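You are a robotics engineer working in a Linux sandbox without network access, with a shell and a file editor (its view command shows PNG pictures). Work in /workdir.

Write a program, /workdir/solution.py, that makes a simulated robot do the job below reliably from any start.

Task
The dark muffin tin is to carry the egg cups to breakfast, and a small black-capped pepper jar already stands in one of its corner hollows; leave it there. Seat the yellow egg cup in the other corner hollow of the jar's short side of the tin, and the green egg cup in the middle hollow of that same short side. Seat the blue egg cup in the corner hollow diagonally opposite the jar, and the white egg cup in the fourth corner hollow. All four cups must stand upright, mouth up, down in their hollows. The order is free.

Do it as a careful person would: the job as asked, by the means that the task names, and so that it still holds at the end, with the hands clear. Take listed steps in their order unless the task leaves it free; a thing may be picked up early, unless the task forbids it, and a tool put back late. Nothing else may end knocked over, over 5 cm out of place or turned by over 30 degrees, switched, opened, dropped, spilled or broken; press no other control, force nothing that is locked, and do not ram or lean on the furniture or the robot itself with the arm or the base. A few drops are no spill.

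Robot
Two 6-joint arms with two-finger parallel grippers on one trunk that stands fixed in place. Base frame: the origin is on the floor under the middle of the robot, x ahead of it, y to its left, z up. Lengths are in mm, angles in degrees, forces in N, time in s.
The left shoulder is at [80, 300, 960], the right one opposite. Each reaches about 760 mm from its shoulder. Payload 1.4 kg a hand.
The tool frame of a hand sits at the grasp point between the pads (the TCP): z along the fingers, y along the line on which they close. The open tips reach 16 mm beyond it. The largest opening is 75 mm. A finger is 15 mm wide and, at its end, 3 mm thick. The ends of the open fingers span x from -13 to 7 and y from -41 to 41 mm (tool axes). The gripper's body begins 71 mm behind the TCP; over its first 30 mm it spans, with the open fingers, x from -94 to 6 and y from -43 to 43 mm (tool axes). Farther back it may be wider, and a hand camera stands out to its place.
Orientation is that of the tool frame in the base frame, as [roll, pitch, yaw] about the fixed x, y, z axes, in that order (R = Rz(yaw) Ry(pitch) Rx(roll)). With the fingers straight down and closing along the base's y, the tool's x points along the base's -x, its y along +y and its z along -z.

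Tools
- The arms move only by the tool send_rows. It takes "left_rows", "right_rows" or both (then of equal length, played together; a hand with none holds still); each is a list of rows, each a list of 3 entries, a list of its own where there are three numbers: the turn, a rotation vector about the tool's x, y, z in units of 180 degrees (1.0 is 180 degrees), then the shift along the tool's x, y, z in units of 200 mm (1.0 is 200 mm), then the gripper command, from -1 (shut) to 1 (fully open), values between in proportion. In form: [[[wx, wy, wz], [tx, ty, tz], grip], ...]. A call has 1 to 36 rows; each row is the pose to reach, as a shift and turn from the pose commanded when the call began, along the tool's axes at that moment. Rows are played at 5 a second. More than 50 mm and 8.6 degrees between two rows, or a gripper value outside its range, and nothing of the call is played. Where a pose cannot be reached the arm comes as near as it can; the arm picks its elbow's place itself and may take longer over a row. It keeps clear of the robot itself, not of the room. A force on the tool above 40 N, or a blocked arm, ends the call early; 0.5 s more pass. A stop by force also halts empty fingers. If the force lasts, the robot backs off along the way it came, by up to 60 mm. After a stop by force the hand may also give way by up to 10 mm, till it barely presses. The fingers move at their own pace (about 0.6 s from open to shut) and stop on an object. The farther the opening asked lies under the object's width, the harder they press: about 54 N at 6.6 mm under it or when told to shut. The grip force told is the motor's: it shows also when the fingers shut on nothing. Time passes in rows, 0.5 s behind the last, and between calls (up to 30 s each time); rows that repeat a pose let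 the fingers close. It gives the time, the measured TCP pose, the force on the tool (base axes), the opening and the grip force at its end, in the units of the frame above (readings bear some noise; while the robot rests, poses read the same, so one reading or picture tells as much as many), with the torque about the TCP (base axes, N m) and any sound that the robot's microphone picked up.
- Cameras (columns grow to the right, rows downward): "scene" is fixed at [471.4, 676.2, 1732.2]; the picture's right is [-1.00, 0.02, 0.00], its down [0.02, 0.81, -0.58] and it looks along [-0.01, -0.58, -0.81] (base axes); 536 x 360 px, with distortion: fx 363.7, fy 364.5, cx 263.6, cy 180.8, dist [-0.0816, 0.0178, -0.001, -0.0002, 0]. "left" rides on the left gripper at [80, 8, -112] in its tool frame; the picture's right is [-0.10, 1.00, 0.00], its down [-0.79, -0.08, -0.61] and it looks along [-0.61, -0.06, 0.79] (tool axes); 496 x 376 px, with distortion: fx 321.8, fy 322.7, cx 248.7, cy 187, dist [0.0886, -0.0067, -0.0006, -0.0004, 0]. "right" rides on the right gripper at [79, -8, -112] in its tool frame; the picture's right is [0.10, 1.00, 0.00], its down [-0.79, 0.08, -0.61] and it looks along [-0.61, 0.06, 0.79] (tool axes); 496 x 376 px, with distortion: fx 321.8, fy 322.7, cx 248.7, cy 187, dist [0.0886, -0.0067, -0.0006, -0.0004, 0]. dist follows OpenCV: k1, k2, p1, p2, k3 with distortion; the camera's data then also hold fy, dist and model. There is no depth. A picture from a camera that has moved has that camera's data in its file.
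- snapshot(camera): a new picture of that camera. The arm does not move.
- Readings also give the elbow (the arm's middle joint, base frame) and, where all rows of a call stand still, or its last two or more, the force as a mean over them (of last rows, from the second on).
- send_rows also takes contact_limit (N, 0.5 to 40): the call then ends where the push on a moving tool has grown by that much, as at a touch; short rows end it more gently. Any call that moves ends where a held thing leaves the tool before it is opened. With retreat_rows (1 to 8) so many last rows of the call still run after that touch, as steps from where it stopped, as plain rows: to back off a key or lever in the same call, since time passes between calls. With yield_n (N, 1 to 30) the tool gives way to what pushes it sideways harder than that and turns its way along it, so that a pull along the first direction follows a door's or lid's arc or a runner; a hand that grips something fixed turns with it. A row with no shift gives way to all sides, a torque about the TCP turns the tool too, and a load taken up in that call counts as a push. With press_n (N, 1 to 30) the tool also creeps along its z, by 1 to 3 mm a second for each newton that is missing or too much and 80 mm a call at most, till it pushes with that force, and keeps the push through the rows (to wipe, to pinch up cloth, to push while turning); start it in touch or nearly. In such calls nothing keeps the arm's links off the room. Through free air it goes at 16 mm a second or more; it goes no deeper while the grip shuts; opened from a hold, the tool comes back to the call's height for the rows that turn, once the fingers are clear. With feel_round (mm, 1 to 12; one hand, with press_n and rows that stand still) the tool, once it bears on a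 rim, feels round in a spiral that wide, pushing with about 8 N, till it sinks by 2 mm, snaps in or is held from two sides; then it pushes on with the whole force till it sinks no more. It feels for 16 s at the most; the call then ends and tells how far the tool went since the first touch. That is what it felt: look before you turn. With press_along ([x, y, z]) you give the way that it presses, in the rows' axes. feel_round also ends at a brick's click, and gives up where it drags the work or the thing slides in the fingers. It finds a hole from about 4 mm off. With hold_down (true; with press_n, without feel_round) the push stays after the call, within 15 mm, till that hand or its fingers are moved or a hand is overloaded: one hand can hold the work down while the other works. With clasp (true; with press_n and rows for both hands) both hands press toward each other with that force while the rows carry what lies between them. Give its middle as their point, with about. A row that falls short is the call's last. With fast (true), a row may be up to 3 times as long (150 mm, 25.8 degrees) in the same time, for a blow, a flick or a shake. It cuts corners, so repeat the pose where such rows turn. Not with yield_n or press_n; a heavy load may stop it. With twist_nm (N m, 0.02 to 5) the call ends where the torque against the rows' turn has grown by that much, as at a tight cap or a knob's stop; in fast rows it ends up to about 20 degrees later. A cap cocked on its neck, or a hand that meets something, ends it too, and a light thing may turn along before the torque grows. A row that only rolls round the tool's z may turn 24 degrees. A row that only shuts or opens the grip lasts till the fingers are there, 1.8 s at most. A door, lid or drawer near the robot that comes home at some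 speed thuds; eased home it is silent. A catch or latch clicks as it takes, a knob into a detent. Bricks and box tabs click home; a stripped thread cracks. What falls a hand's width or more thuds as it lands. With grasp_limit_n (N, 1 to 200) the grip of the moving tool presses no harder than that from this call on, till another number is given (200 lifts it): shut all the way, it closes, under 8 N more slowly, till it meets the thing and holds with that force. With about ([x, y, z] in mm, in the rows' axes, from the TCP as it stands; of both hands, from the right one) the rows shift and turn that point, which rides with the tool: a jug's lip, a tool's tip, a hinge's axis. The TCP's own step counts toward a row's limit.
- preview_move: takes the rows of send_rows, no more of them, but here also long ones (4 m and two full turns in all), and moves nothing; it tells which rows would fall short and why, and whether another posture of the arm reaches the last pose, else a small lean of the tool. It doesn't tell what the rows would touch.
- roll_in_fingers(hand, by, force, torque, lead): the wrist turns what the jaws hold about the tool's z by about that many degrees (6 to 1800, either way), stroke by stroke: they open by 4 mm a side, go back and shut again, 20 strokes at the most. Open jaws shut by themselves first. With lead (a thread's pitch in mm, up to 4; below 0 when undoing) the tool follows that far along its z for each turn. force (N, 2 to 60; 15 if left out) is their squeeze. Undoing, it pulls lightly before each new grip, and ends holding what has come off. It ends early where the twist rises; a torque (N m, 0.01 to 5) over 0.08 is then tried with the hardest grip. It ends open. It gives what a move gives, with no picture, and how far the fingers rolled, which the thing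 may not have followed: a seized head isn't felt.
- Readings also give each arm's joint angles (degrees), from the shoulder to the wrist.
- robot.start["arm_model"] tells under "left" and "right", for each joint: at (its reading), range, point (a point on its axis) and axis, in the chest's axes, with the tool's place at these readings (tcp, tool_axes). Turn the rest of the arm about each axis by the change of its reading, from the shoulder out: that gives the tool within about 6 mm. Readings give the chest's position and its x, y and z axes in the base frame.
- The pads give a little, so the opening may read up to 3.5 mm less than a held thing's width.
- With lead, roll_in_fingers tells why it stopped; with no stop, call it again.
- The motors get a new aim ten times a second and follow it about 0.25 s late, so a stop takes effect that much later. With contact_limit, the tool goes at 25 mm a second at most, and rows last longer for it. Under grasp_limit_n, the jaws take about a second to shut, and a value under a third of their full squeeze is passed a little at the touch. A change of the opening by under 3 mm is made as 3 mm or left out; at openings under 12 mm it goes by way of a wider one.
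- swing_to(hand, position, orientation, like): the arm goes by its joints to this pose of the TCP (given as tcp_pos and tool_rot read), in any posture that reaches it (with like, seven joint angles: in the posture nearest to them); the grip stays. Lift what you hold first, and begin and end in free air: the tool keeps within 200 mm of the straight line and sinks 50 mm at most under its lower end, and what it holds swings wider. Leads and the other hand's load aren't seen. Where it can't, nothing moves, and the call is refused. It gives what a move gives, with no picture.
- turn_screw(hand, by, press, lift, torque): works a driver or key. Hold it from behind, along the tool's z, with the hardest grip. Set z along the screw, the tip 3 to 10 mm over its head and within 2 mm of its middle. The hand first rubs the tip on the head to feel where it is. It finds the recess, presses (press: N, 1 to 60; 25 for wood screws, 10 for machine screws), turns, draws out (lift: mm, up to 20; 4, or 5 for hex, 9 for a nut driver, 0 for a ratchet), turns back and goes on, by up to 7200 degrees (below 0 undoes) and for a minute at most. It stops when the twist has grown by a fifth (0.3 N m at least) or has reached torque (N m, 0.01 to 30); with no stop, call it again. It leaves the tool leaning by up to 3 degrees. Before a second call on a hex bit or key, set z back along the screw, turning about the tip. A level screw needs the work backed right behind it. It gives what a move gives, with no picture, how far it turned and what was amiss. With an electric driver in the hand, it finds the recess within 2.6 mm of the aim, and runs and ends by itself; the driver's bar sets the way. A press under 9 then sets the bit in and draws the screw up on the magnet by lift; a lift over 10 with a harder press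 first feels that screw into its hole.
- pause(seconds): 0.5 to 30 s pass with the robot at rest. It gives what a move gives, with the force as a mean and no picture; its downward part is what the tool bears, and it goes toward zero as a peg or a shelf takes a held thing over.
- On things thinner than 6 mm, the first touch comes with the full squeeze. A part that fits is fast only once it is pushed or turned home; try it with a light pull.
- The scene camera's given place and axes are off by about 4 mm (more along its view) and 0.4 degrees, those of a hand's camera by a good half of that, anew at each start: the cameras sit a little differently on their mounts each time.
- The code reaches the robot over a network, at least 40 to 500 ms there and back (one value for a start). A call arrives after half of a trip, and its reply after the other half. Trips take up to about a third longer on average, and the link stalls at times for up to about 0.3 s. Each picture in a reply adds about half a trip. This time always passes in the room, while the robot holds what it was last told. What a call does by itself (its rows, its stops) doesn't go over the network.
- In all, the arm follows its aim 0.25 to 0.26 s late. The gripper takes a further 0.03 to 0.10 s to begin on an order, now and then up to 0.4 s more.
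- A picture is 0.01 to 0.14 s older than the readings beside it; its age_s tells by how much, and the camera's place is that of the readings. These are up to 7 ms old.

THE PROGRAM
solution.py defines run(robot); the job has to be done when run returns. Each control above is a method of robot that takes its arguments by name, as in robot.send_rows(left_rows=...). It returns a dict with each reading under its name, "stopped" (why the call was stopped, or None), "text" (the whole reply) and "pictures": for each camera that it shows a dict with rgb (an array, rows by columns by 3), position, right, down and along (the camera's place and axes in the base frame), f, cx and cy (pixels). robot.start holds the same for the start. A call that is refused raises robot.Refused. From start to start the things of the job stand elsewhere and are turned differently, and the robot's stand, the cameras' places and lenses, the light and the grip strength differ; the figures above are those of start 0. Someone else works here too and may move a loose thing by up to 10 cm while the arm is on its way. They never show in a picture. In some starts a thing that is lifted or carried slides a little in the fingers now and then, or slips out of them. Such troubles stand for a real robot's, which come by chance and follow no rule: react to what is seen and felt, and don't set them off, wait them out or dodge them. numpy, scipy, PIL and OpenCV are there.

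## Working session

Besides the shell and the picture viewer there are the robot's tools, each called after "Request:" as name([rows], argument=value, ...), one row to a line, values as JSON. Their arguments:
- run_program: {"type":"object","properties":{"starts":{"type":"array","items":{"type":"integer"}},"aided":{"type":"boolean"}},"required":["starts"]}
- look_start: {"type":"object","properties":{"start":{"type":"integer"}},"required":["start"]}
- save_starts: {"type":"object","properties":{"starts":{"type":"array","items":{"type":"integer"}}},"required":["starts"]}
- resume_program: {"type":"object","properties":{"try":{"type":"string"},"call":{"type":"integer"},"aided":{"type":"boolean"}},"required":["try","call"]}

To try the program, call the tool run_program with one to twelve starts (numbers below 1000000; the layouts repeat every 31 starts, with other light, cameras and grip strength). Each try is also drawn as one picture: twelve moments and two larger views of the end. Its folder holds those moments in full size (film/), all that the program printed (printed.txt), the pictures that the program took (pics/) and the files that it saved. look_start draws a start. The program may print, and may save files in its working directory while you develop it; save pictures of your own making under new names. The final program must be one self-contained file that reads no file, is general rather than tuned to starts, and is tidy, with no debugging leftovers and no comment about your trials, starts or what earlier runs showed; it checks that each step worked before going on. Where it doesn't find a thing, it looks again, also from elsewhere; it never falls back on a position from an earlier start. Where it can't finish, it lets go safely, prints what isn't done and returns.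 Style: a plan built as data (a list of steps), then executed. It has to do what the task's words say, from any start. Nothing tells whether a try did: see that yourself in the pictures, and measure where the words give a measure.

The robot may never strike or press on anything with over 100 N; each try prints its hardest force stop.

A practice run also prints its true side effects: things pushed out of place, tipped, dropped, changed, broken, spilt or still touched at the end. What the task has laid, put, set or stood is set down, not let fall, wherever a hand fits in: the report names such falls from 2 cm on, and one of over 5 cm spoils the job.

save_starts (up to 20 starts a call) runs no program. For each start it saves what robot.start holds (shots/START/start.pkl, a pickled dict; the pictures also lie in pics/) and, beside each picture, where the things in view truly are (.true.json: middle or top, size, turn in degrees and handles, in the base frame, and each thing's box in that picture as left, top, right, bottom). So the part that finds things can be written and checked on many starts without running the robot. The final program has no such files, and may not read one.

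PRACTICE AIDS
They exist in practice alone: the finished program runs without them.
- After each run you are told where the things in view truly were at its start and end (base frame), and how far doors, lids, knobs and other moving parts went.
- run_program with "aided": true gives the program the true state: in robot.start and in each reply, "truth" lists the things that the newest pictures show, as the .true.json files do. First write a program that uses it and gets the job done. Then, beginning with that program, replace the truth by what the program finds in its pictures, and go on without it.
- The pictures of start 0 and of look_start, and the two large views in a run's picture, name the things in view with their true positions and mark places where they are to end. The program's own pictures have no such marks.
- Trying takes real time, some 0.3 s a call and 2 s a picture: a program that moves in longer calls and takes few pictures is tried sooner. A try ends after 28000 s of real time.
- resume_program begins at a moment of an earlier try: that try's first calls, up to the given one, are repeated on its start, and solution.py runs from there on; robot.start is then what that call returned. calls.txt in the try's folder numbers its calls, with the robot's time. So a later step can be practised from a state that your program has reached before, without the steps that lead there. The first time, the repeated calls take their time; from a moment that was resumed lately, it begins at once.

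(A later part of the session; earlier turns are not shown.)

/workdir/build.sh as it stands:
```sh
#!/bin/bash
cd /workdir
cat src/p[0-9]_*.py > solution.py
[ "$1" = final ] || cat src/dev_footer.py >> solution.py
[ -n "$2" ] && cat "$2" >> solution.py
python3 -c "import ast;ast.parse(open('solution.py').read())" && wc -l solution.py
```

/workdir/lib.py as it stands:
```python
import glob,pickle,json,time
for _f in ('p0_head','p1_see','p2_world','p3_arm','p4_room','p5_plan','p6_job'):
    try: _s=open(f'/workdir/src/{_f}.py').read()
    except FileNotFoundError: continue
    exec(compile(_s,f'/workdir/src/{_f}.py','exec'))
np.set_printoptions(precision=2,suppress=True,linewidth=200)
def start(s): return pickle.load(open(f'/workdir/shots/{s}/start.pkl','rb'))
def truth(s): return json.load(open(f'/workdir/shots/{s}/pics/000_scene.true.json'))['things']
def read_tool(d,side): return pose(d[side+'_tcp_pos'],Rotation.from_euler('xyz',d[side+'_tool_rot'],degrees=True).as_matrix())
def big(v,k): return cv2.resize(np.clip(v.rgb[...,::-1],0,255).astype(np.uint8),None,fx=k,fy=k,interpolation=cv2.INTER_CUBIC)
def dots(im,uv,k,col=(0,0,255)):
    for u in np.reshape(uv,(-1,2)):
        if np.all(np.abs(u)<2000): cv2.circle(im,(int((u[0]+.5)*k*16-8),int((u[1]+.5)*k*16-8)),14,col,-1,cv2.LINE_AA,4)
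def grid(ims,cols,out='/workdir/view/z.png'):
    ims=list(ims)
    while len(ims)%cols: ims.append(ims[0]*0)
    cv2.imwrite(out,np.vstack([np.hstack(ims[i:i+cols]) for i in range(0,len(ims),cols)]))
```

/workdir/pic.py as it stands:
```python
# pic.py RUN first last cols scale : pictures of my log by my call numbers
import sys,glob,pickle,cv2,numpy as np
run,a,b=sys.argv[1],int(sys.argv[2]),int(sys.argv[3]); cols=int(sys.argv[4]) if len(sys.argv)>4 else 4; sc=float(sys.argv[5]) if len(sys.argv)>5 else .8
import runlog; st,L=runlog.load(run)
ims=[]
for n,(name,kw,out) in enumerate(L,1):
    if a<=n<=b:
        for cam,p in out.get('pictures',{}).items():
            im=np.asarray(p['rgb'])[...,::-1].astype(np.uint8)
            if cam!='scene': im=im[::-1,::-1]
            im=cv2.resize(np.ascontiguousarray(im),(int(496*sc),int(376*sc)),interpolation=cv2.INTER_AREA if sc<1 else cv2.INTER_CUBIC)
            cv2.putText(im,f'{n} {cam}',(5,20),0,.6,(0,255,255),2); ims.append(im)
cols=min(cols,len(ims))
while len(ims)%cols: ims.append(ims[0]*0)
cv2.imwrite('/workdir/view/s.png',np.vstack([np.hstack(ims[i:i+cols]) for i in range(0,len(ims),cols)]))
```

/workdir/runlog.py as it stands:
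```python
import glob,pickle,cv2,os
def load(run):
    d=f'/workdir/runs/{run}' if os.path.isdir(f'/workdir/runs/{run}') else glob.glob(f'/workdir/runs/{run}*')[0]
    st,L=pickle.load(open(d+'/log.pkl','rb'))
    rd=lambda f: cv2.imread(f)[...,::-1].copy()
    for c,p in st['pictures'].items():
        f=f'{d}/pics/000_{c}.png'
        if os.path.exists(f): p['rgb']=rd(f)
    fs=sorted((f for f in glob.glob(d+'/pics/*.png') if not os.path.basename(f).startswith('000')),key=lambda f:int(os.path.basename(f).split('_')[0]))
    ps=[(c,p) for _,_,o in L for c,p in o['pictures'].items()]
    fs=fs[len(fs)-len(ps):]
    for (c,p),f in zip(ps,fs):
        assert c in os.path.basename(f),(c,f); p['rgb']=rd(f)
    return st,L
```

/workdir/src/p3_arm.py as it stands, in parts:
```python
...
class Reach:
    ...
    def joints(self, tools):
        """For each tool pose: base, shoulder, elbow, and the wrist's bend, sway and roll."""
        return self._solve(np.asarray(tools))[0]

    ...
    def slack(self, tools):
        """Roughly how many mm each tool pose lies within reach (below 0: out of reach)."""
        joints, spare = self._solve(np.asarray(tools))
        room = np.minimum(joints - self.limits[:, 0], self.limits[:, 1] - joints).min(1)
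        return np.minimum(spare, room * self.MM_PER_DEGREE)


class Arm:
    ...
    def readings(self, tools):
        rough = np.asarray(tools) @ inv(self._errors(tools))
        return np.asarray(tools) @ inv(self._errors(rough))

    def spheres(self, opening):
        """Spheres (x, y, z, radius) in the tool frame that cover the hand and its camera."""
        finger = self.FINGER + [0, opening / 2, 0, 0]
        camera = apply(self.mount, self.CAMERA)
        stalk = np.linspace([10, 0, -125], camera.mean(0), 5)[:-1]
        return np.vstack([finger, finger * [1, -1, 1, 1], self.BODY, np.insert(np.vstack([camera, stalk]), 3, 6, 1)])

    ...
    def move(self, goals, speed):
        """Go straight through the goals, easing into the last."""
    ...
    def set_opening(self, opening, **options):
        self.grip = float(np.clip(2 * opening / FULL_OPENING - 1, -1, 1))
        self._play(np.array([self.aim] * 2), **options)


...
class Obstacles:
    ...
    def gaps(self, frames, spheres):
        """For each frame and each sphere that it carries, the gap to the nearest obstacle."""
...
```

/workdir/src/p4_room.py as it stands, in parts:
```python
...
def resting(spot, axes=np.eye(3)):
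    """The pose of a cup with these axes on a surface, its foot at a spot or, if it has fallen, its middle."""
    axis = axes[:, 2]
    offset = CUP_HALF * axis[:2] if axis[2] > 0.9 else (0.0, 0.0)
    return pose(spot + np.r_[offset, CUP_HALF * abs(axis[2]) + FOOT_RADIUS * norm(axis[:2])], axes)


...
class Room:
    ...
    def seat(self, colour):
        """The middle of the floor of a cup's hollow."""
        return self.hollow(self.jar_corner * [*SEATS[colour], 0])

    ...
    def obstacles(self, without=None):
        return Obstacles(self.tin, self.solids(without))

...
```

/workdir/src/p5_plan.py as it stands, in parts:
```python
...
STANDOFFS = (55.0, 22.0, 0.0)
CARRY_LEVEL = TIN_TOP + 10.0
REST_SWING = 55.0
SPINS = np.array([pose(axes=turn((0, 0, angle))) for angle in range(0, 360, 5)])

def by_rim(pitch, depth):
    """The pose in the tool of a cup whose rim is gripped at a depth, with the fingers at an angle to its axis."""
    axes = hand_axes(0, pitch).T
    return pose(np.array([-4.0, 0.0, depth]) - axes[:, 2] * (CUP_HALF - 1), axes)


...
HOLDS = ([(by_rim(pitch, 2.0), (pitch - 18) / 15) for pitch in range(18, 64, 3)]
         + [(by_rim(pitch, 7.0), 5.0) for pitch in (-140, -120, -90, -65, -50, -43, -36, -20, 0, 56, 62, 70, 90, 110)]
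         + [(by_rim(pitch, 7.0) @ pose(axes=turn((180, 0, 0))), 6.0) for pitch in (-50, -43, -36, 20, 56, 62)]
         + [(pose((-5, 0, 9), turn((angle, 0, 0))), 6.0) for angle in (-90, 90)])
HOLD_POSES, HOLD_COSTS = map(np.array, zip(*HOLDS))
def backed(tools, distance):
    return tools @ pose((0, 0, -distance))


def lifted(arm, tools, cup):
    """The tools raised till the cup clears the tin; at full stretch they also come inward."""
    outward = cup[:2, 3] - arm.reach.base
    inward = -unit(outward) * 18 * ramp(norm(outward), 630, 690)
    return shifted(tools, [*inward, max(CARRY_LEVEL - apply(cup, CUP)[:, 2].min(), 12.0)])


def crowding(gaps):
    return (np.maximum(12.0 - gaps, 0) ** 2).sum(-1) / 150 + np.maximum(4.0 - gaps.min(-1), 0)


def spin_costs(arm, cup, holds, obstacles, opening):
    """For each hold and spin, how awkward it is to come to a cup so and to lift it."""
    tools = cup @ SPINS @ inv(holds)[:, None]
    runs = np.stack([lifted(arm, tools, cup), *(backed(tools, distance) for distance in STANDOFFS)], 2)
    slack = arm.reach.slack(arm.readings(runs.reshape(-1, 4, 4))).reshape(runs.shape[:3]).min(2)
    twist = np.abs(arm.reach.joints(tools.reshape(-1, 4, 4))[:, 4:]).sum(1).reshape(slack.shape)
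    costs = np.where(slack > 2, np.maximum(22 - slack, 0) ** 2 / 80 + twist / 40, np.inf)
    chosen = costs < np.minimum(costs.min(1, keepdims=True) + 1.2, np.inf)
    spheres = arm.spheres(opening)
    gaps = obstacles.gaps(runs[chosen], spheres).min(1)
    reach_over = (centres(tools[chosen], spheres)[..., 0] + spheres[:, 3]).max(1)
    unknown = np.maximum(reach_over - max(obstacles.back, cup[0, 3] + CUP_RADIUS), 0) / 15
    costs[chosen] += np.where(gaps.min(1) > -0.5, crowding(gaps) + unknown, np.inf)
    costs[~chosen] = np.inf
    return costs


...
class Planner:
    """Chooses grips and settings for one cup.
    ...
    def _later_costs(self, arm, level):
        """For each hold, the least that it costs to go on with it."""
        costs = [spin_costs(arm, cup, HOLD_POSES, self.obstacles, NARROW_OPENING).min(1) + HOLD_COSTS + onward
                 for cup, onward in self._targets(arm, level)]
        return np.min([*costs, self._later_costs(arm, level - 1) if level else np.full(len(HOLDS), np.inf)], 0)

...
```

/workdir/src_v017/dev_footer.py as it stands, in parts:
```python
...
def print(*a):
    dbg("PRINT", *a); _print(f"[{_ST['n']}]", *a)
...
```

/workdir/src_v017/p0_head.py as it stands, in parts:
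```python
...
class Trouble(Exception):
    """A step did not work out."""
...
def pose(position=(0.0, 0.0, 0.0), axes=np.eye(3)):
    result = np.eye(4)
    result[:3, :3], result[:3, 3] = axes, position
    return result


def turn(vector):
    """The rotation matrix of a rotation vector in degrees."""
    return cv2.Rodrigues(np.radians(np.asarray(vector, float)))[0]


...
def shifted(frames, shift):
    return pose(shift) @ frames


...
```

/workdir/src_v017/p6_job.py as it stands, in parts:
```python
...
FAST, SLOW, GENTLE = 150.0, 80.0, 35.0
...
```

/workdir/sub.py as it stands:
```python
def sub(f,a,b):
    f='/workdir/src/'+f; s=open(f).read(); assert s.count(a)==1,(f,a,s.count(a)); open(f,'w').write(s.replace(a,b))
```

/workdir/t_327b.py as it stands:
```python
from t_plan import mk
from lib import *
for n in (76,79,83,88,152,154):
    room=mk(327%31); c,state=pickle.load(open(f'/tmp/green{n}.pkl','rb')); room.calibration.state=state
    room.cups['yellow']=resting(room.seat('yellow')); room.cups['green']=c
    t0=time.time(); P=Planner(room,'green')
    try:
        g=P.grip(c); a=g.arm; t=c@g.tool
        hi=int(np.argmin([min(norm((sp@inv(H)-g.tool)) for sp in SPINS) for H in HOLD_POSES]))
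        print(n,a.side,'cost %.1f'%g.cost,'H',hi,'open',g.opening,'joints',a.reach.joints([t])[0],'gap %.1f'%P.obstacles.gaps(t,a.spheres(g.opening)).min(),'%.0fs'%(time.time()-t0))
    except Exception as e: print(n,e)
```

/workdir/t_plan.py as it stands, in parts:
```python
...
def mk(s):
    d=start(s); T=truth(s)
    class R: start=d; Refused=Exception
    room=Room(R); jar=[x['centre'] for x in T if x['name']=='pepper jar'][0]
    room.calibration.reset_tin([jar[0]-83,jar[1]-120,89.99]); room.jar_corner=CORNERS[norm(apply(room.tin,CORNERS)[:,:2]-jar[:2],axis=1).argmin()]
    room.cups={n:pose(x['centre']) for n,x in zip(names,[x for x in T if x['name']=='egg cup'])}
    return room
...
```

```bash
cd /workdir && cat > t_327c.py <<'E'
from t_plan import mk
from lib import *
room=mk(327%31); c,state=pickle.load(open(f'/tmp/green88.pkl','rb')); room.calibration.state=state
room.cups['yellow']=resting(room.seat('yellow')); room.cups['green']=c
P=Planner(room,'green'); arm=room.arms[0]
L=[P._later_costs(arm,l) for l in range(3)]
sp=arm.spheres(52)
for i,H in enumerate(HOLD_POSES):
    tools=c@SPINS@inv(H)
    runs=np.stack([lifted(arm,tools,c),*(backed(tools,d) for d in STANDOFFS)],1)
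    sl=arm.reach.slack(arm.readings(runs.reshape(-1,4,4))).reshape(runs.shape[:2])
    G=P.obstacles.gaps(runs,sp); g=G.min((1,2))
    ok=sl.min(1)>2
    if ok.any():
        k=np.where(ok,g,-99).argmax()
        print(i,'later',np.round([l[i] for l in L],1),'n reach',ok.sum(),'best gap %.1f'%g[k],'sphere',G[k].min(0).argmin(),'slack',sl[k].round(),'joints',arm.reach.joints([tools[k]])[0].round())
    else: print(i,'unreachable; best slack %.0f'%sl.min(1).max())
E
python t_327c.py
```

```text
0 later [11.8 10.1 10.1] n reach 31 best gap -5.2 sphere 14 slack [ 5.  9. 15. 18.] joints [-38.  51.  41.  73.  38. -85.]
1 later [8.6 8.6 8.6] n reach 31 best gap -4.7 sphere 14 slack [ 6. 11. 17. 19.] joints [-37.  50.  42.  73.  35. -86.]
2 later [6. 6. 6.] n reach 31 best gap -4.3 sphere 14 slack [ 6. 13. 18. 21.] joints [-36.  49.  42.  73.  32. -87.]
3 later [4.6 4.6 4.6] n reach 30 best gap -3.8 sphere 14 slack [ 7. 13. 19. 21.] joints [-36.  48.  43.  73.  28. -88.]
4 later [2.7 2.7 2.7] n reach 29 best gap -3.3 sphere 14 slack [ 7. 14. 19. 22.] joints [-35.  47.  43.  73.  25. -89.]
5 later [2.6 2.6 2.6] n reach 29 best gap -2.8 sphere 14 slack [ 7. 14. 20. 22.] joints [-34.  47.  43.  73.  22. -90.]
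6 later [2.1 2.1 2.1] n reach 29 best gap -2.3 sphere 14 slack [ 6. 14. 20. 22.] joints [-33.  46.  43.  74.  19. -91.]
7 later [2.3 2.3 2.3] n reach 30 best gap -1.8 sphere 14 slack [ 6. 14. 19. 22.] joints [-32.  46.  42.  74.  15. -92.]
8 later [2.5 2.5 2.5] n reach 30 best gap -1.8 sphere 12 slack [ 5. 13. 19. 21.] joints [-31.  45.  42.  75.  12. -93.]
9 later [2.7 2.7 2.7] n reach 29 best gap -2.1 sphere 12 slack [ 4. 12. 18. 20.] joints [-30.  45.  41.  76.   9. -94.]
10 later [3. 3. 3.] n reach 27 best gap -2.4 sphere 12 slack [ 2. 11. 17. 19.] joints [-29.  45.  41.  76.   6. -95.]
11 later [3.2 3.2 3.2] n reach 25 best gap -2.9 sphere 12 slack [14. 26. 30. 32.] joints [-28.  41.  48.  69.   2. -93.]
12 later [3.7 3.7 3.7] n reach 24 best gap -3.2 sphere 12 slack [13. 24. 29. 31.] joints [-27.  41.  48.  70.  -1. -94.]
13 later [4. 4. 4.] n reach 22 best gap -3.5 sphere 12 slack [12. 23. 28. 30.] joints [-26.  41.  47.  71.  -5. -95.]
14 later [4.2 4.2 4.2] n reach 21 best gap -3.8 sphere 12 slack [11. 21. 26. 28.] joints [-25.  41.  46.  72.  -8. -96.]
15 later [4.8 4.8 4.8] n reach 20 best gap -4.1 sphere 12 slack [ 9. 19. 24. 27.] joints [-24.  42.  45.  73. -12. -97.]
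16 unreachable; best slack -109
17 later [ inf  inf 24.7] n reach 2 best gap -51.7 sphere 41 slack [42. 21. 33. 42.] joints [ -4.  59.  73. -35. -79. 123.]
18 later [ inf  inf 24.1] n reach 10 best gap -5.2 sphere 8 slack [20. 26. 31. 32.] joints [ -7.  48.  50.  60. -47.  73.]
19 later [ inf 20.7 20.7] n reach 12 best gap -6.0 sphere 0 slack [11. 22. 26. 27.] joints [-14.  44.  46.  69. -18.  77.]
20 later [9.6 9.6 9.6] n reach 12 best gap -5.5 sphere 0 slack [ 4. 16. 20. 22.] joints [-19.  43.  43.  73.  -0.  79.]
21 later [9.3 9.3 9.3] n reach 10 best gap -4.9 sphere 0 slack [ 9. 21. 25. 27.] joints [-21.  41.  46.  71.   7.  81.]
22 later [9.7 9.7 9.7] n reach 9 best gap -4.3 sphere 0 slack [12. 24. 28. 30.] joints [-24.  40.  47.  69.  15.  83.]
23 later [12.6 12.6 12.6] n reach 8 best gap -2.5 sphere 0 slack [ 4. 12. 18. 21.] joints [-30.  44.  42.  74.  34.  85.]
24 later [24.2 17.7 17.7] n reach 1 best gap -20.0 sphere 33 slack [ 8.  4. 22.  8.] joints [ -41.   51.   51.   71.   56. -123.]
25 later [6. 6. 6.] n reach 23 best gap -3.1 sphere 12 slack [12. 23. 28. 30.] joints [-26.  41.  47.  71.  -4. -94.]
26 later [6.1 6.1 6.1] n reach 20 best gap -3.3 sphere 12 slack [ 9. 19. 24. 27.] joints [-24.  41.  45.  73. -10. -97.]
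27 later [9. 9. 9.] n reach 18 best gap -3.0 sphere 12 slack [ 3. 11. 18. 21.] joints [ -21.   43.   42.   77.  -19. -100.]
28 later [inf inf 24.] n reach 13 best gap -4.1 sphere 12 slack [23. 18. 32. 40.] joints [ -13.   40.   53.   66.  -43. -103.]
29 later [ inf  inf 24.9] n reach 6 best gap -17.7 sphere 18 slack [81. 39. 73. 81.] joints [ -7.  33.  91.  -1. -69. -79.]
30 unreachable; best slack -131
31 unreachable; best slack -139
32 unreachable; best slack -142
33 unreachable; best slack -333
34 unreachable; best slack -76
35 later [ inf  inf 25.5] n reach 2 best gap -70.7 sphere 41 slack [38.  9. 30. 38.] joints [ -1.  64.  65. -22. -81. 114.]
36 unreachable; best slack -87
37 later [ inf  inf 22.9] n reach 11 best gap -8.5 sphere 6 slack [13. 25. 27. 27.] joints [ -8.  47.  48.  55. -48. -10.]
```

```bash
cd /workdir && cat > /tmp/ed3.py <<'E'
from sub import sub
sub('p5_plan.py','''    costs[chosen] += np.where(gaps.min(1) > -0.5, crowding(gaps) + unknown, np.inf)
''','''    allowed = np.where(spheres[:, 3] < 4, FINGERTIP_BRUSH, 0.5)
    brushing = 4 * np.maximum(-0.5 - gaps.min(1), 0)
    costs[chosen] += np.where(np.all(gaps > -allowed, 1), crowding(gaps) + unknown + brushing, np.inf)
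''')
sub('p5_plan.py','''REST_SWING = 55.0
''','''FINGERTIP_BRUSH = 4.0
REST_SWING = 55.0
''')
sub('p5_plan.py','''         + [(by_rim(pitch, 7.0), 5.0) for pitch in (-140, -120, -90, -65, -50, -43, -36, -20, 0, 56, 62, 70, 90, 110)]
''','''         + [(by_rim(pitch, 7.0), 5.0) for pitch in (-140, -120, -90, -65, -50, -43, -36, -20)]
         + [(by_rim(pitch, 7.0), 5.0) for pitch in (0, 26, 36, 46, 56, 62, 70, 90, 110)]
''')
sub('p5_plan.py','''         + [(pose((-5, 0, 9), turn((angle, 0, 0))), 6.0) for angle in (-90, 90)])''',
'''         + [(pose((-5, 0, depth), turn((angle, 0, 0))), 4 + depth / 4) for angle in (-90, 90) for depth in (9, 20)])''')
E
PYTHONPATH=. python /tmp/ed3.py; export OMP_NUM_THREADS=1 OPENBLAS_NUM_THREADS=1; python t_327b.py; time python t_fall.py lie 24 all
```

```text
76 left cost 26.9 H 27 open 52.0 joints [-31.24  39.13  53.45  63.45  11.27 -87.15] gap -2.1 14s
79 left cost 23.4 H 26 open 52.0 joints [-32.99  40.63  51.89  65.31  17.49 -88.43] gap -1.4 5s
83 left cost 30.6 H 8 open 52.0 joints [-30.62  40.92  50.17  68.16  10.38 -94.38] gap -3.2 15s
88 left cost 26.2 H 9 open 52.0 joints [-30.15  41.48  48.64  68.46   8.68 -90.75] gap -2.3 14s
152 left cost 28.1 H 26 open 52.0 joints [-33.38  42.    49.84  66.    19.45 -83.95] gap -2.3 14s
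154 left cost 23.3 H 26 open 52.0 joints [-32.74  41.89  49.49  67.22  17.6  -88.32] gap -1.4 7s
0 s26 white  [ 643. -140.  919.] r604 h-157 lean90: FAIL no hand can take the cup as it lies 21s
1 s14 white  [643. -90. 919.] r620 h-38 lean90: FAIL no hand can take the cup as it lies 18s
2 s25 green  [560. 150. 919.] r522 h84 lean90: l34/H40 l7/H13 seat lean 0 18s
3 s25 yellow [477. 150. 919.] r443 h-129 lean90: l33/H42 l7/H15 seat lean 0 23s
4 s22 blue   [ 477. -140.  919.] r447 h8 lean90: l51/H40 l7/H15 seat lean 0 24s
5 s20 blue   [477. -90. 919.] r467 h76 lean90: r34/H40 r8/H14 seat lean 0 28s
6 s13 white  [ 643. -140.  919.] r605 h-133 lean90: FAIL no hand can take the cup as it lies 16s
7 s29 white  [ 643. -140.  919.] r604 h66 lean90: r55/H40 r9/H15 seat lean 0 15s
8 s22 green  [560. 100. 919.] r539 h-54 lean90: l39/H42 l8/H15 seat lean 0 14s
9 s13 blue   [ 560. -140.  919.] r525 h-120 lean90: r35/H42 r7/H14 seat lean 0 17s
10 s24 blue   [ 477. -190.  919.] r431 h-127 lean90: r32/H42 r7/H14 seat lean 0 16s
11 s4 yellow [477.  50. 919.] r486 h-145 lean90: l36/H40 l7/H13 seat lean 0 15s
12 s18 green  [510. 150. 919.] r474 h83 lean90: l32/H40 l6/H11 seat lean 0 14s
13 s27 blue   [ 477. -140.  919.] r447 h73 lean90: r33/H40 r8/H15 seat lean 0 17s
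14 s4 blue   [ 560. -190.  919.] r512 h-142 lean90: r41/H42 r7/H14 seat lean 0 19s
15 s28 white  [ 643. -140.  919.] r605 h1 lean90: FAIL no hand can take the cup as it lies 14s
16 s16 white  [ 643. -190.  919.] r593 h-56 lean90: r53/H42 r8/H12 seat lean 4 15s
17 s22 blue   [ 477. -140.  919.] r447 h-22 lean90: r33/H40 r8/H15 seat lean 0 16s
18 s27 green  [560. 100. 919.] r539 h52 lean90: l42/H40 l8/H11 seat lean 0 17s
19 s18 green  [510. 150. 919.] r474 h40 lean90: l34/H40 l6/H11 seat lean 0 19s
20 s27 green  [560. 100. 919.] r539 h169 lean90: FAIL no hand can take the cup as it lies 14s
21 s9 blue   [ 477. -140.  919.] r447 h11 lean90: r40/H41 r7/H14 seat lean 0 15s
22 s23 green  [560. 100. 919.] r539 h40 lean90: l47/H39 l8/H11 seat lean 0 15s
23 s1 white  [593. -90. 919.] r573 h19 lean90: FAIL no hand can take the cup as it lies 15s
lie 18 of 24
real	3m33.293s
user	5m37.636s
sys	0m10.004s
```

```bash
cd /workdir && cat > src/x_drop2.py <<'E'


# ---- practice test: let go once per cup over the edge of its hollow
_carry = carry; _dropped = set()
def carry(room, arm, goal):
    c = arm.load
    if c not in _dropped:
        _dropped.add(c)
        rng = np.random.default_rng(int(abs(arm.read[0, 3] * 1000 + arm.read[1, 3] * 77)))
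        for _ in range(50):
            a = rng.uniform(0, 2 * np.pi); r = rng.uniform(20, 31)
            g = shifted(goal, [r * np.cos(a), r * np.sin(a), rng.uniform(0, 8)])
            if arm.reach.slack(arm.readings([g]))[0] > 8 and room.obstacles().gaps(g, arm.spheres(58)).min() > 4: break
        _carry(room, arm, g)
        arm.set_opening(56); arm.move([backed(arm.tool, 20)], SLOW); arm.set_opening(0.0)
        raise Trouble(f"TEST drop {c}")
    _carry(room, arm, goal)
E
./build.sh dev src/x_drop2.py
```

```text
1696 solution.py
```

Request:
run_program(starts=[17,4,8,13], aided=true)

```text
start 17: the program ran to its end; ended at 275 s after 172 calls; force stops 0; side effects: none; picture: runs/019_start17/film.png
truly, at the start (base frame, mm): egg cup middle [453.0, -237.0, 917.0], turned -159.0 degrees; muffin tin top [643.0, -140.0, 899.0], turned -90.0 degrees; egg cup middle [631.0, 208.0, 917.0], turned -72.0 degrees; muffin tin top [560.0, 100.0, 899.0], turned -90.0 degrees; egg cup middle [543.0, 234.0, 917.0], turned 178.0 degrees; muffin tin top [477.0, 100.0, 899.0], turned -90.0 degrees; egg cup middle [673.0, -243.0, 917.0], turned -178.0 degrees; muffin tin top [477.0, -140.0, 899.0], turned -90.0 degrees; probe thermometer middle [502.0, -581.0, 904.0], turned -160.0 degrees; top utensil drawer middle [595.0, -405.0, 796.0], slid to 0.0 (shut 0.0, open 410.0); top cutlery drawer middle [595.0, 175.0, 796.0], slid to 0.0 (shut 0.0, open 410.0); muffin tin middle [560.0, -20.0, 911.0], turned -90.0 degrees; pepper jar middle [643.0, 100.0, 941.0], turned -90.0 degrees; kettle switch middle [703.0, -338.0, 933.0], turned to 0.0 degrees (shut 0.0, open 14.0); middle utensil drawer middle [570.0, -405.0, 588.0], slid to 0.0 (shut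 0.0, open 410.0); middle cutlery drawer middle [570.0, 175.0, 588.0], slid to 0.0 (shut 0.0, open 410.0)
truly, at the end (base frame, mm): egg cup middle [645.0, -139.0, 921.0], turned -155.0 degrees; muffin tin top [643.0, -140.0, 899.0], turned -90.0 degrees; egg cup middle [559.0, 101.0, 921.0], turned -76.0 degrees; muffin tin top [560.0, 100.0, 899.0], turned -90.0 degrees; egg cup middle [476.0, 101.0, 921.0], turned 163.0 degrees; muffin tin top [477.0, 100.0, 899.0], turned -90.0 degrees; egg cup middle [475.0, -141.0, 921.0], turned -172.0 degrees; muffin tin top [477.0, -140.0, 899.0], turned -90.0 degrees; thermometer button middle [466.0, -482.0, 917.0], slid to -0.0 (shut 0.0, open 5.0); probe thermometer middle [502.0, -581.0, 904.0], turned -160.0 degrees; cooker front left knob middle [380.0, -770.0, 857.0], turned to 180.0 degrees (shut 180.0, open 0.0)
truly, parts that move: top utensil drawer slides from 0 (shut) to 410 (open) mm: 0 at the start, 0 to 0 on the way, 0 at the end; top cutlery drawer slides from 0 (shut) to 410 (open) mm: 0 at the start, 0 to 0 on the way, 0 at the end; kettle switch turns from 0 (shut) to 14 (open) degrees: 0 at the start, 0 to 0 on the way, 0 at the end; middle utensil drawer slides from 0 (shut) to 410 (open) mm: 0 at the start, 0 to 0 on the way, 0 at the end; middle cutlery drawer slides from 0 (shut) to 410 (open) mm: 0 at the start, 0 to 0 on the way, 0 at the end; cooker front left knob turns from 180 (shut) to 0 (open) degrees: 180 at the start, 180 to 180 on the way, 180 at the end; compost bucket handle turns from 0 (shut) to 170 (open) degrees: -0 at the start, -0 to -0 on the way, -0 at the end; kettle lid turns from 0 (shut) to 82 (open) degrees: -0 at the start, -0 to -0 on the way, -0 at the end
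[22] seat the yellow cup: TEST drop yellow
[60] seat the green cup: TEST drop green
[66] seat the green cup: the green cup is not as it was
[102] seat the white cup: TEST drop white
[141] seat the blue cup: TEST drop blue
[172] All four cups are seated.

start 4: the program ran to its end; ended at 591 s after 281 calls; force stops 0; side effects: none; picture: runs/019_start4/film.png
truly, at the start (base frame, mm): egg cup middle [497.0, -308.0, 917.0], turned -19.0 degrees; muffin tin top [643.0, -190.0, 899.0], turned -90.0 degrees; egg cup middle [592.0, 154.0, 917.0], turned 48.0 degrees; muffin tin top [560.0, 50.0, 899.0], turned -90.0 degrees; egg cup middle [452.0, 165.0, 917.0], turned -45.0 degrees; muffin tin top [477.0, 50.0, 899.0], turned -90.0 degrees; egg cup middle [624.0, -290.0, 917.0], turned -36.0 degrees; muffin tin top [477.0, -190.0, 899.0], turned -90.0 degrees; top utensil drawer middle [595.0, -455.0, 796.0], slid to 0.0 (shut 0.0, open 410.0); muffin tin middle [560.0, -70.0, 911.0], turned -90.0 degrees; top cutlery drawer middle [595.0, 125.0, 796.0], slid to 0.0 (shut 0.0, open 410.0); kettle switch middle [703.0, -388.0, 933.0], turned to 0.0 degrees (shut 0.0, open 14.0); pepper jar middle [643.0, 50.0, 941.0], turned -90.0 degrees; middle utensil drawer middle [570.0, -455.0, 588.0], slid to 0.0 (shut 0.0, open 410.0); middle cutlery drawer middle [570.0, 125.0, 588.0], slid to 0.0 (shut 0.0, open 410.0)
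truly, at the end (base frame, mm): egg cup middle [649.0, -180.0, 921.0], turned 8.0 degrees; muffin tin top [649.0, -182.0, 899.0], turned -90.0 degrees; egg cup middle [564.0, 58.0, 921.0], turned 131.0 degrees; muffin tin top [566.0, 58.0, 899.0], turned -90.0 degrees; egg cup middle [481.0, 60.0, 921.0], turned -54.0 degrees; muffin tin top [482.0, 58.0, 899.0], turned -90.0 degrees; egg cup middle [482.0, -180.0, 921.0], turned -102.0 degrees; muffin tin top [482.0, -182.0, 899.0], turned -90.0 degrees; thermometer button middle [466.0, -532.0, 917.0], slid to -0.0 (shut 0.0, open 5.0); probe thermometer middle [502.0, -631.0, 904.0], turned -160.0 degrees; cooker front left knob middle [380.0, -820.0, 857.0], turned to 180.0 degrees (shut 180.0, open 0.0)
truly, parts that move: top utensil drawer slides from 0 (shut) to 410 (open) mm: 0 at the start, 0 to 0 on the way, 0 at the end; top cutlery drawer slides from 0 (shut) to 410 (open) mm: 0 at the start, 0 to 0 on the way, 0 at the end; kettle switch turns from 0 (shut) to 14 (open) degrees: 0 at the start, 0 to 0 on the way, 0 at the end; middle utensil drawer slides from 0 (shut) to 410 (open) mm: 0 at the start, 0 to 0 on the way, 0 at the end; middle cutlery drawer slides from 0 (shut) to 410 (open) mm: 0 at the start, 0 to 0 on the way, 0 at the end; compost bucket handle turns from 0 (shut) to 170 (open) degrees: -0 at the start, -0 to -0 on the way, -0 at the end; thermometer button slides from 0 (shut) to 5 (open) mm: -0 at the start, -0 to -0 on the way, -0 at the end; kettle lid turns from 0 (shut) to 82 (open) degrees: -0 at the start, -0 to -0 on the way, -0 at the end
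[22] seat the yellow cup: TEST drop yellow
[48] seat the green cup: the green cup is not as it was
[63] seat the green cup: TEST drop green
[86] seat the green cup: the green cup has slid in the fingers
[88] seat the green cup: the right hand has no free way
[90] seat the green cup: the right hand has no free way
[92] put aside what is still held: the right hand has no free way
[92] put aside what is still held: the right arm cannot reach that way
[92] put aside what is still held: the right arm cannot reach that way
[92] get clear: the right arm cannot reach that way
[111] seat the white cup: TEST drop white
[186] seat the blue cup: TEST drop blue
[208] seat the blue cup: the right hand is held up
[220] seat the blue cup: the right hand is held up
[232] seat the blue cup: the right hand is held up
[240] seat the blue cup: the right hand is held up
[242] put aside what is still held: the right hand has no free way
[244] put aside what is still held: the right hand has no free way
[246] put aside what is still held: the right hand has no free way
[281] All four cups are seated.

start 8: the program ran to its end; ended at 322 s after 180 calls; force stops 0; side effects: none; picture: runs/019_start8/film.png
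truly, at the start (base frame, mm): egg cup middle [376.0, -239.0, 917.0], turned -167.0 degrees; muffin tin top [593.0, -140.0, 899.0], turned -90.0 degrees; egg cup middle [563.0, 216.0, 917.0], turned 143.0 degrees; muffin tin top [510.0, 100.0, 899.0], turned -90.0 degrees; egg cup middle [427.0, 198.0, 917.0], turned -96.0 degrees; muffin tin top [427.0, 100.0, 899.0], turned -90.0 degrees; egg cup middle [557.0, -240.0, 917.0], turned -120.0 degrees; muffin tin top [427.0, -140.0, 899.0], turned -90.0 degrees; thermometer button middle [416.0, -482.0, 917.0], slid to -0.0 (shut 0.0, open 5.0); probe thermometer middle [452.0, -581.0, 904.0], turned -160.0 degrees; top utensil drawer middle [545.0, -405.0, 796.0], slid to 0.0 (shut 0.0, open 410.0); top cutlery drawer middle [545.0, 175.0, 796.0], slid to 0.0 (shut 0.0, open 410.0); kettle switch middle [653.0, -338.0, 933.0], turned to 0.0 degrees (shut 0.0, open 14.0); middle utensil drawer middle [520.0, -405.0, 588.0], slid to 0.0 (shut 0.0, open 410.0); cooker front left knob middle [330.0, -770.0, 857.0], turned to 180.0 degrees (shut 180.0, open 0.0); pepper jar middle [593.0, 100.0, 941.0], turned -90.0 degrees
truly, at the end (base frame, mm): egg cup middle [598.0, -138.0, 921.0], turned -169.0 degrees; muffin tin top [597.0, -139.0, 899.0], turned -89.0 degrees; egg cup middle [510.0, 100.0, 921.0], turned 94.0 degrees; muffin tin top [510.0, 100.0, 899.0], turned -89.0 degrees; egg cup middle [427.0, 98.0, 921.0], turned -115.0 degrees; muffin tin top [427.0, 98.0, 899.0], turned -89.0 degrees; egg cup middle [432.0, -143.0, 921.0], turned -168.0 degrees; muffin tin top [431.0, -142.0, 899.0], turned -89.0 degrees; thermometer button middle [416.0, -482.0, 917.0], slid to -0.0 (shut 0.0, open 5.0); probe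 thermometer middle [452.0, -581.0, 904.0], turned -160.0 degrees; cooker front left knob middle [330.0, -770.0, 857.0], turned to 180.0 degrees (shut 180.0, open 0.0); top utensil drawer middle [545.0, -405.0, 796.0], slid to 0.0 (shut 0.0, open 410.0); cooker back left knob middle [330.0, -874.0, 857.0], turned to 180.0 degrees (shut 180.0, open 0.0)
truly, parts that move: thermometer button slides from 0 (shut) to 5 (open) mm: -0 at the start, -0 to -0 on the way, -0 at the end; top utensil drawer slides from 0 (shut) to 410 (open) mm: 0 at the start, 0 to 0 on the way, 0 at the end; top cutlery drawer slides from 0 (shut) to 410 (open) mm: 0 at the start, 0 to 0 on the way, 0 at the end; kettle switch turns from 0 (shut) to 14 (open) degrees: 0 at the start, 0 to 0 on the way, 0 at the end; middle utensil drawer slides from 0 (shut) to 410 (open) mm: 0 at the start, 0 to 0 on the way, 0 at the end; cooker front left knob turns from 180 (shut) to 0 (open) degrees: 180 at the start, 180 to 180 on the way, 180 at the end; middle cutlery drawer slides from 0 (shut) to 410 (open) mm: 0 at the start, 0 to 0 on the way, 0 at the end; compost bucket handle turns from 0 (shut) to 170 (open) degrees: -0 at the start, -0 to -0 on the way, -0 at the end
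[21] seat the yellow cup: TEST drop yellow
[63] seat the green cup: TEST drop green
[84] seat the white cup: TEST drop white
[102] seat the white cup: the right hand is held up
[150] seat the blue cup: TEST drop blue
[180] All four cups are seated.

start 13: the program ran to its end; ended at 427 s after 214 calls; force stops 0; side effects: none; picture: runs/019_start13/film.png
truly, at the start (base frame, mm): egg cup middle [509.0, -275.0, 917.0], turned 4.0 degrees; muffin tin top [643.0, -140.0, 899.0], turned -90.0 degrees; egg cup middle [612.0, 203.0, 917.0], turned 112.0 degrees; muffin tin top [560.0, 100.0, 899.0], turned -90.0 degrees; egg cup middle [539.0, 232.0, 917.0], turned 128.0 degrees; muffin tin top [477.0, 100.0, 899.0], turned -90.0 degrees; egg cup middle [616.0, -244.0, 917.0], turned 104.0 degrees; muffin tin top [477.0, -140.0, 899.0], turned -90.0 degrees; probe thermometer middle [502.0, -581.0, 904.0], turned -160.0 degrees; top utensil drawer middle [595.0, -405.0, 796.0], slid to 0.0 (shut 0.0, open 410.0); top cutlery drawer middle [595.0, 175.0, 796.0], slid to 0.0 (shut 0.0, open 410.0); muffin tin middle [560.0, -20.0, 911.0], turned -90.0 degrees; pepper jar middle [643.0, 100.0, 941.0], turned -90.0 degrees; kettle switch middle [703.0, -338.0, 933.0], turned to 0.0 degrees (shut 0.0, open 14.0); middle utensil drawer middle [570.0, -405.0, 588.0], slid to 0.0 (shut 0.0, open 410.0); middle cutlery drawer middle [570.0, 175.0, 588.0], slid to 0.0 (shut 0.0, open 410.0)
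truly, at the end (base frame, mm): egg cup middle [646.0, -139.0, 921.0], turned 15.0 degrees; muffin tin top [644.0, -140.0, 899.0], turned -90.0 degrees; egg cup middle [562.0, 100.0, 921.0], turned 78.0 degrees; muffin tin top [560.0, 100.0, 899.0], turned -90.0 degrees; egg cup middle [477.0, 100.0, 921.0], turned 105.0 degrees; muffin tin top [477.0, 100.0, 899.0], turned -90.0 degrees; egg cup middle [476.0, -142.0, 921.0], turned 37.0 degrees; muffin tin top [477.0, -140.0, 899.0], turned -90.0 degrees; thermometer button middle [466.0, -482.0, 917.0], slid to -0.0 (shut 0.0, open 5.0); probe thermometer middle [502.0, -581.0, 904.0], turned -160.0 degrees; cooker front left knob middle [380.0, -770.0, 857.0], turned to 180.0 degrees (shut 180.0, open 0.0)
truly, parts that move: top utensil drawer slides from 0 (shut) to 410 (open) mm: 0 at the start, 0 to 0 on the way, 0 at the end; top cutlery drawer slides from 0 (shut) to 410 (open) mm: 0 at the start, 0 to 0 on the way, 0 at the end; kettle switch turns from 0 (shut) to 14 (open) degrees: 0 at the start, 0 to 0 on the way, 0 at the end; middle utensil drawer slides from 0 (shut) to 410 (open) mm: 0 at the start, 0 to 0 on the way, 0 at the end; middle cutlery drawer slides from 0 (shut) to 410 (open) mm: 0 at the start, 0 to 0 on the way, 0 at the end; cooker front left knob turns from 180 (shut) to 0 (open) degrees: 180 at the start, 180 to 180 on the way, 180 at the end; compost bucket handle turns from 0 (shut) to 170 (open) degrees: -0 at the start, -0 to -0 on the way, -0 at the end; kettle lid turns from 0 (shut) to 82 (open) degrees: -0 at the start, -0 to -0 on the way, -0 at the end
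[10] seat the yellow cup: the yellow cup is not as it was
[26] seat the yellow cup: TEST drop yellow
[66] seat the green cup: TEST drop green
[77] seat the green cup: the green cup is not as it was
[139] seat the white cup: TEST drop white
[178] seat the blue cup: TEST drop blue
[184] seat the blue cup: the blue cup is not as it was
[214] All four cups are seated.
```

```bash
cd /workdir && for s in 17 8 13 4; do echo "== $s"; grep -A40 "TEST drop" runs/019_start$s/debug.txt | grep -E "TEST|GRIP" -B1 | grep -E "TEST|sight" | cut -c1-130 | head -12; done; echo; awk -F'[][ ]' '$2>=63 && $2<=96' runs/019_start4/debug.txt | grep -v " match " | cut -c1-210
```

```text
== 17
[22 t41] PRINT seat the yellow cup: TEST drop yellow
[26 t46]   sight yellow True [478.2  70.6 948.4] lean 0 score 0.90 true [470.0, 71.0, 950.0] tilt 0 err [ 8.2 -0.4 -1.6] 
[46 t70]   sight green True [642.2 203.  915.8] lean 0 score 0.93 true [631.0, 208.0, 917.0] tilt 0 err [11.2 -5.  -1.2] 
[60 t92] PRINT seat the green cup: TEST drop green
[64 t96]   sight green True [556.8  92.6 940.5] lean 3 score 0.93 true [531.0, 104.0, 950.0] tilt 0 err [ 25.8 -11.4  -9.5] 
[68 t106]   sight green True [544.4  97.8 949.2] lean 3 score 0.95 true [531.0, 104.0, 950.0] tilt 0 err [13.4 -6.2 -0.8] 
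[102 t158] PRINT seat the white cup: TEST drop white
[106 t163]   sight white True [ 626.  -175.4  951.6] lean 1 score 0.96 true [622.0, -169.0, 950.0] tilt 2 err [ 4.  -6.4  1.6] 
[128 t202]   sight blue True [ 678.3 -249.4  916.8] lean 0 score 0.96 true [673.0, -243.0, 917.0] tilt 0 err [ 5.3 -6.4 -0.2] 
[141 t224] PRINT seat the blue cup: TEST drop blue
[145 t229]   sight blue True [ 456.5 -125.1  949.4] lean 0 score 0.97 true [449.0, -122.0, 950.0] tilt 2 err [ 7.5 -3.1 -0.6] 
== 8
[21 t40] PRINT seat the yellow cup: TEST drop yellow
[25 t45]   sight yellow True [442.9 121.3 949.3] lean 0 score 0.91 true [441.0, 125.0, 950.0] tilt 0 err [ 1.9 -3.7 -0.7] 
[45 t72]   sight green True [562.6 212.8 915.5] lean 0 score 0.94 true [563.0, 216.0, 917.0] tilt 0 err [-0.4 -3.2 -1.5] 
[63 t100] PRINT seat the green cup: TEST drop green
[70 t114]   sight white True [ 373.8 -238.7  916.9] lean 0 score 0.96 true [376.0, -239.0, 917.0] tilt 0 err [-2.2  0.3 -0.1] 
[84 t139] PRINT seat the white cup: TEST drop white
[88 t144]   sight white True [ 593.4 -139.8  926.2] lean 51 score 0.96 true [594.0, -139.0, 928.0] tilt 53 err [-0.6 -0.8 -1.8] 
[106 t190]   sight white True [ 587.6 -141.5  930.6] lean 55 score 0.97 true [598.0, -138.0, 928.0] tilt 54 err [-10.4  -3.5   2.6
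[150 t262] PRINT seat the blue cup: TEST drop blue
[154 t267]   sight blue True [ 422.4 -145.7  930.1] lean 50 score 0.99 true [430.0, -142.0, 928.0] tilt 52 err [-7.6 -3.7  2.1] 
== 13
[26 t58] PRINT seat the yellow cup: TEST drop yellow
[30 t64]   sight yellow True [464.2  71.2 949.3] lean 0 score 0.83 true [459.0, 70.0, 950.0] tilt 2 err [ 5.2  1.2 -0.7] 
[53 t97]   sight green True [619.8 203.8 915.7] lean 0 score 0.93 true [612.0, 203.0, 917.0] tilt 0 err [ 7.8  0.8 -1.3] 
[66 t121] PRINT seat the green cup: TEST drop green
[70 t126]   sight green True [568.8 101.7 927.9] lean 20 score 0.95 true [560.0, 101.0, 928.0] tilt 50 err [ 8.8  0.7 -0.1] 
[81 t152]   sight green True [570.4 101.3 928.5] lean 43 score 0.93 true [560.0, 101.0, 928.0] tilt 50 err [10.4  0.3  0.5] 
[139 t276] PRINT seat the white cup: TEST drop white
[143 t282]   sight white True [ 660.4 -174.6  950.6] lean 0 score 0.96 true [656.0, -176.0, 950.0] tilt 2 err [4.4 1.4 0.6] 
[165 t322]   sight blue True [ 620.3 -243.3  915.9] lean 0 score 0.99 true [616.0, -244.0, 917.0] tilt 0 err [ 4.3  0.7 -1.1] 
[178 t346] PRINT seat the blue cup: TEST drop blue
[182 t352]   sight blue True [ 468.3 -144.6  937.7] lean 41 score 0.95 true [477.0, -140.0, 929.0] tilt 38 err [-8.7 -4.6  8.7] 
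[186 t368]   sight blue True [ 479.2 -139.6  929.1] lean 38 score 0.96 true [477.0, -140.0, 929.0] tilt 38 err [2.2 0.4 0.1] 
== 4
[22 t49] PRINT seat the yellow cup: TEST drop yellow
[26 t55]   sight yellow True [454.2  72.2 951. ] lean 0 score 0.92 true [453.0, 75.0, 950.0] tilt 3 err [ 1.2 -2.8  1. ] 
[46 t85]   sight green True [591.5 149.6 915.5] lean 0 score 0.96 true [592.0, 154.0, 917.0] tilt 0 err [-0.5 -4.4 -1.5] 
[63 t118] PRINT seat the green cup: TEST drop green
[67 t124]   sight green True [555.1  47.7 928.8] lean 66 score 0.85 true [560.0, 50.0, 927.0] tilt 64 err [-4.9 -2.3  1.8] 
[70 t153]   sight green True [554.6  46.5 928.8] lean 62 score 0.99 true [560.0, 50.0, 927.0] tilt 64 err [-5.4 -3.5  1.8] 
[111 t253] PRINT seat the white cup: TEST drop white
[115 t259]   sight white True [ 638.9 -194.1  928.7] lean 47 score 0.96 true [642.0, -189.0, 929.0] tilt 48 err [-3.1 -5.1 -0.3] 
[186 t408] PRINT seat the blue cup: TEST drop blue
[190 t414]   sight blue True [ 473.7 -189.2  928.6] lean 57 score 0.96 true [475.0, -186.0, 928.0] tilt 57 err [-1.3 -3.2  0.6] 

[63 t118] play l 2 tool [557.2  63.  996.7] p 45.9 lag [-0.8  0.   5.6] w 0.0 F [5.6, -2.3, 1.3] 22.8
[63 t118] PRINT seat the green cup: TEST drop green
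[64 t120] play l 2 tool [557.2  63.1 996.7] p 45.9 lag [-0.8 -0.1  5.6] w 52.2 F [3.0, -1.5, 0.5] 0.0
[65 t122] play l 8 tool [ 425.6  126.2 1043.2] p 18.6 lag [-0.2  0.3  6.1] w 52.2 F [-2.7, 1.1, -1.4] 0.0 miss [-0.6  0.9  3.2]
[66 t124] play l 2 tool [ 425.7  126.1 1043.4] p 18.7 lag [-0.3  0.4  5.9] w 62.2 F [2.7, -1.7, 1.3] 0.1
[67 t124]   sight green True [555.1  47.7 928.8] lean 66 score 0.85 true [560.0, 50.0, 927.0] tilt 64 err [-4.9 -2.3  1.8] 
[67 t124] GRIP right cost 33.6 pitch 46.4 open 52.0 joints [31.5 39.9 55.7 39.2 12.1  4.6]
[68 t148] play l 19 tool [ 193.7  490.6 1042.9] p 18.6 lag [1.5 2.9 0.7] w 62.2 F [-0.7, -2.3, -1.0] 0.0 miss [1.9 2.3 2.9]
[69 t153] play r 21 tool [ 433.3  -39.4 1038.7] p 23.5 lag [-2.5  2.2 -2.9] w 75.1 F [-8.4, -6.6, -5.9] 0.1 miss [ 0.9 -0.9 -1.3]
[70 t153]   sight green True [554.6  46.5 928.8] lean 62 score 0.99 true [560.0, 50.0, 927.0] tilt 64 err [-5.4 -3.5  1.8] 
[70 t153] GRIP right cost 36.4 pitch 41.8 open 62.0 joints [33.4 43.  47.6 47.9  5.7  4.7]
[71 t168] play r 2 tool [ 431.4  -42.4 1038.7] p 23.2 lag [-2.6  1.7 -3. ] w 62.2 F [-2.4, -1.3, -1.9] 0.0
[72 t171] play r 6 tool [504.9   5.4 979.4] p 41.8 lag [ 1.4 -0.3 -4.6] w 62.2 F [1.1, 1.5, 2.2] 0.0 miss [-2.9  0.8 -2.9]
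[73 t171]   sight green True [555.9  45.7 927.8] lean 61 score 1.00 true [560.0, 50.0, 927.0] tilt 64 err [-4.1 -4.3  0.8] 
[74 t173] play r 5 tool [523.1  20.5 955.4] p 40.6 lag [ 0.2 -0.  -4.4] w 62.2 F [-5.0, -2.7, -1.2] 0.2 miss [-2.1  1.1 -1.9]
[75 t173]   sight green True [556.4  46.3 928.1] lean 63 score 0.99 true [560.0, 50.0, 927.0] tilt 64 err [-3.6 -3.7  1.1] 
[76 t176] play r 4 tool [533.9  28.9 941.4] p 42.8 lag [-0.6  1.9 -9.9] w 62.2 F [0.7, -0.3, 2.7] 0.1 miss [-1.8 -1.   1.3]
[77 t176]   sight green True [560.9  47.6 927.6] lean 65 score 0.79 true [561.0, 50.0, 927.0] tilt 64 err [-0.1 -2.4  0.6] 
[78 t182] play r 4 tool [537.   30.  944.6] p 45.6 lag [ 0.1  4.8 -2.7] w 61.8 F [3.0, 1.7, 4.7] 0.1 miss [-1.2 -3.2  6.2]
[79 t184] play r 3 tool [537.8  31.5 944.2] p 46.0 lag [ -0.8   6.4 -14. ] w 61.8 F [-3.9, -4.3, 3.3] 0.0 miss [-0.4 -1.7  5.8]
[80 t186] play r 3 tool [538.6  32.3 944.4] p 46.1 lag [  0.1   7.9 -15. ] w 61.8 F [-5.7, -5.3, 1.3] 0.1 miss [ 0.4 -0.9  6. ]
[81 t188] play r 2 tool [543.   37.  942.8] p 47.2 lag [ -4.3   3.2 -13.4] w 38.5 F [-3.3, -2.9, 2.2] 20.7
[82 t190] play r 5 tool [541.   36.7 969.9] p 46.5 lag [0.4 5.5 2.7] w 38.5 F [-4.1, -2.9, -2.3] 20.5 miss [ -2.   -0.3 -10.6]
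[83 t192] play r 4 tool [542.1  38.7 978.6] p 46.6 lag [ 1.4  2.4 -0.6] w 38.5 F [-5.2, -4.3, -3.5] 20.8 miss [-0.9  1.7 -1.9]
[84 t192]   held score 0.88 rim [1.3 0.4 9.2] axis -21.5 -0.8 lean 68 foot off seat [20.1 13.9 54.5] true [562.0, 55.0, 961.0] tilt 64 err [-1.2 -4.   0.8]
[84 t192] SET False cost 13.7 lean 0 [ 454.8 -381.1  917. ] joints [  3.7  28.2  69.6  82.8 -21.5  86.1]
[85 t202] play r 33 tool [ 461.1 -373.2  984.5] p 21.2 lag [ 1.3 -3.7  0.2] w 38.5 F [-9.5, -1.8, -3.8] 21.4 miss [ 6.   3.3 -4.5]
[86 t202]   held score 0.84 rim [ 0.4  1.5 17.3] axis -48.8 3.3 lean 28 foot off seat [ -94.4 -409.5   31.2] true [464.0, -376.0, 955.0] tilt 6 err [-2.4  4.6 -5.3]
[86 t202] PRINT seat the green cup: the green cup has slid in the fingers
[87 t204] play r 4 tool [ 462.2 -373.8 1000.3] p 21.2 lag [ 1.5 -3.   0.3] w 38.5 F [-5.1, -0.5, -2.0] 21.0 miss [ 1.2  0.7 -1.1]
[88 t204]   held score 0.86 rim [-0.5  2.  19.1] axis -48.4 5.0 lean 28 foot off seat [ -91.9 -409.8   45.1] true [466.0, -376.0, 971.0] tilt 6 err [-2.6  4.5 -7.4]
[88 t204] SET False cost 14.0 lean 0 [ 454.8 -381.1  917. ] joints [-36.   32.3  76.6  78.7  48.2 -73.2]
[88 t204] PRINT seat the green cup: the right hand has no free way
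[89 t208] play r 3 tool [ 462.8 -373.8 1011.6] p 21.2 lag [ 1.6 -3.   0. ] w 38.5 F [-5.3, 0.4, -2.4] 21.1 miss [ 0.3  0.8 -0.6]
[90 t208]   held score 0.90 rim [-0.9  2.1 19.5] axis -47.0 6.1 lean 27 foot off seat [ -90.5 -410.6   55.8] true [466.0, -376.0, 982.0] tilt 6 err [-1.7  4.1 -7.5]
[90 t208] SET False cost 14.0 lean 0 [ 454.8 -381.1  917. ] joints [-35.7  31.   77.5  77.3  47.  -73.8]
[90 t208] PRINT seat the green cup: the right hand has no free way
[91 t211] play r 3 tool [ 463.6 -374.  1023. ] p 21.2 lag [ 1.2 -2.7  0.1] w 38.5 F [-6.1, 0.3, -2.9] 20.6 miss [ 0.5  0.6 -0.8]
[92 t211]   held score 0.91 rim [-1.1  2.3 20.2] axis -47.0 6.7 lean 27 foot off seat [ -89.8 -410.6   66.5] true [467.0, -377.0, 994.0] tilt 6 err [-2.1  5.2 -8.9]
[92 t211] SET False cost 14.0 lean 0 [ 454.8 -381.1  917. ] joints [-35.8  30.6  78.   76.7  47.2 -73.6]
[92 t211] PRINT put aside what is still held: the right hand has no free way
[92 t211] PRINT put aside what is still held: the right arm cannot reach that way
[92 t211] PRINT put aside what is still held: the right arm cannot reach that way
[92 t211] PRINT get clear: the right arm cannot reach that way
[93 t216] play r 11 tool [ 466.3 -374.7  960.5] p 21.2 lag [ 0.2 -1.9  2.1] w 38.5 F [2.5, 0.5, 0.1] 20.6 miss [ 2.7 -0.1 -1.2]
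[94 t218] play r 2 tool [ 466.2 -374.9  959.2] p 21.2 lag [ 0.3 -1.7  3.4] w 51.4 F [4.0, 0.5, 0.6] 0.0
[95 t220] play r 6 tool [ 463.8 -356.3 1012.1] p 21.2 lag [ 1.6  1.7 -2. ] w 51.4 F [-8.3, -2.5, -3.2] 0.2 miss [-0.6 -1.2  1.7]
[96 t225] play r 22 tool [ 350.4 -308.4 1039.9] p 18.5 lag [-0.9  0.8  1.2] w 51.4 F [2.1, 0.3, 0.3] 0.1 miss [ 2.  -1.1 -0.1]
```

```bash
cd /workdir && python pic.py 019_start4 64 92 5 0.7
```

```text
(no output)
```

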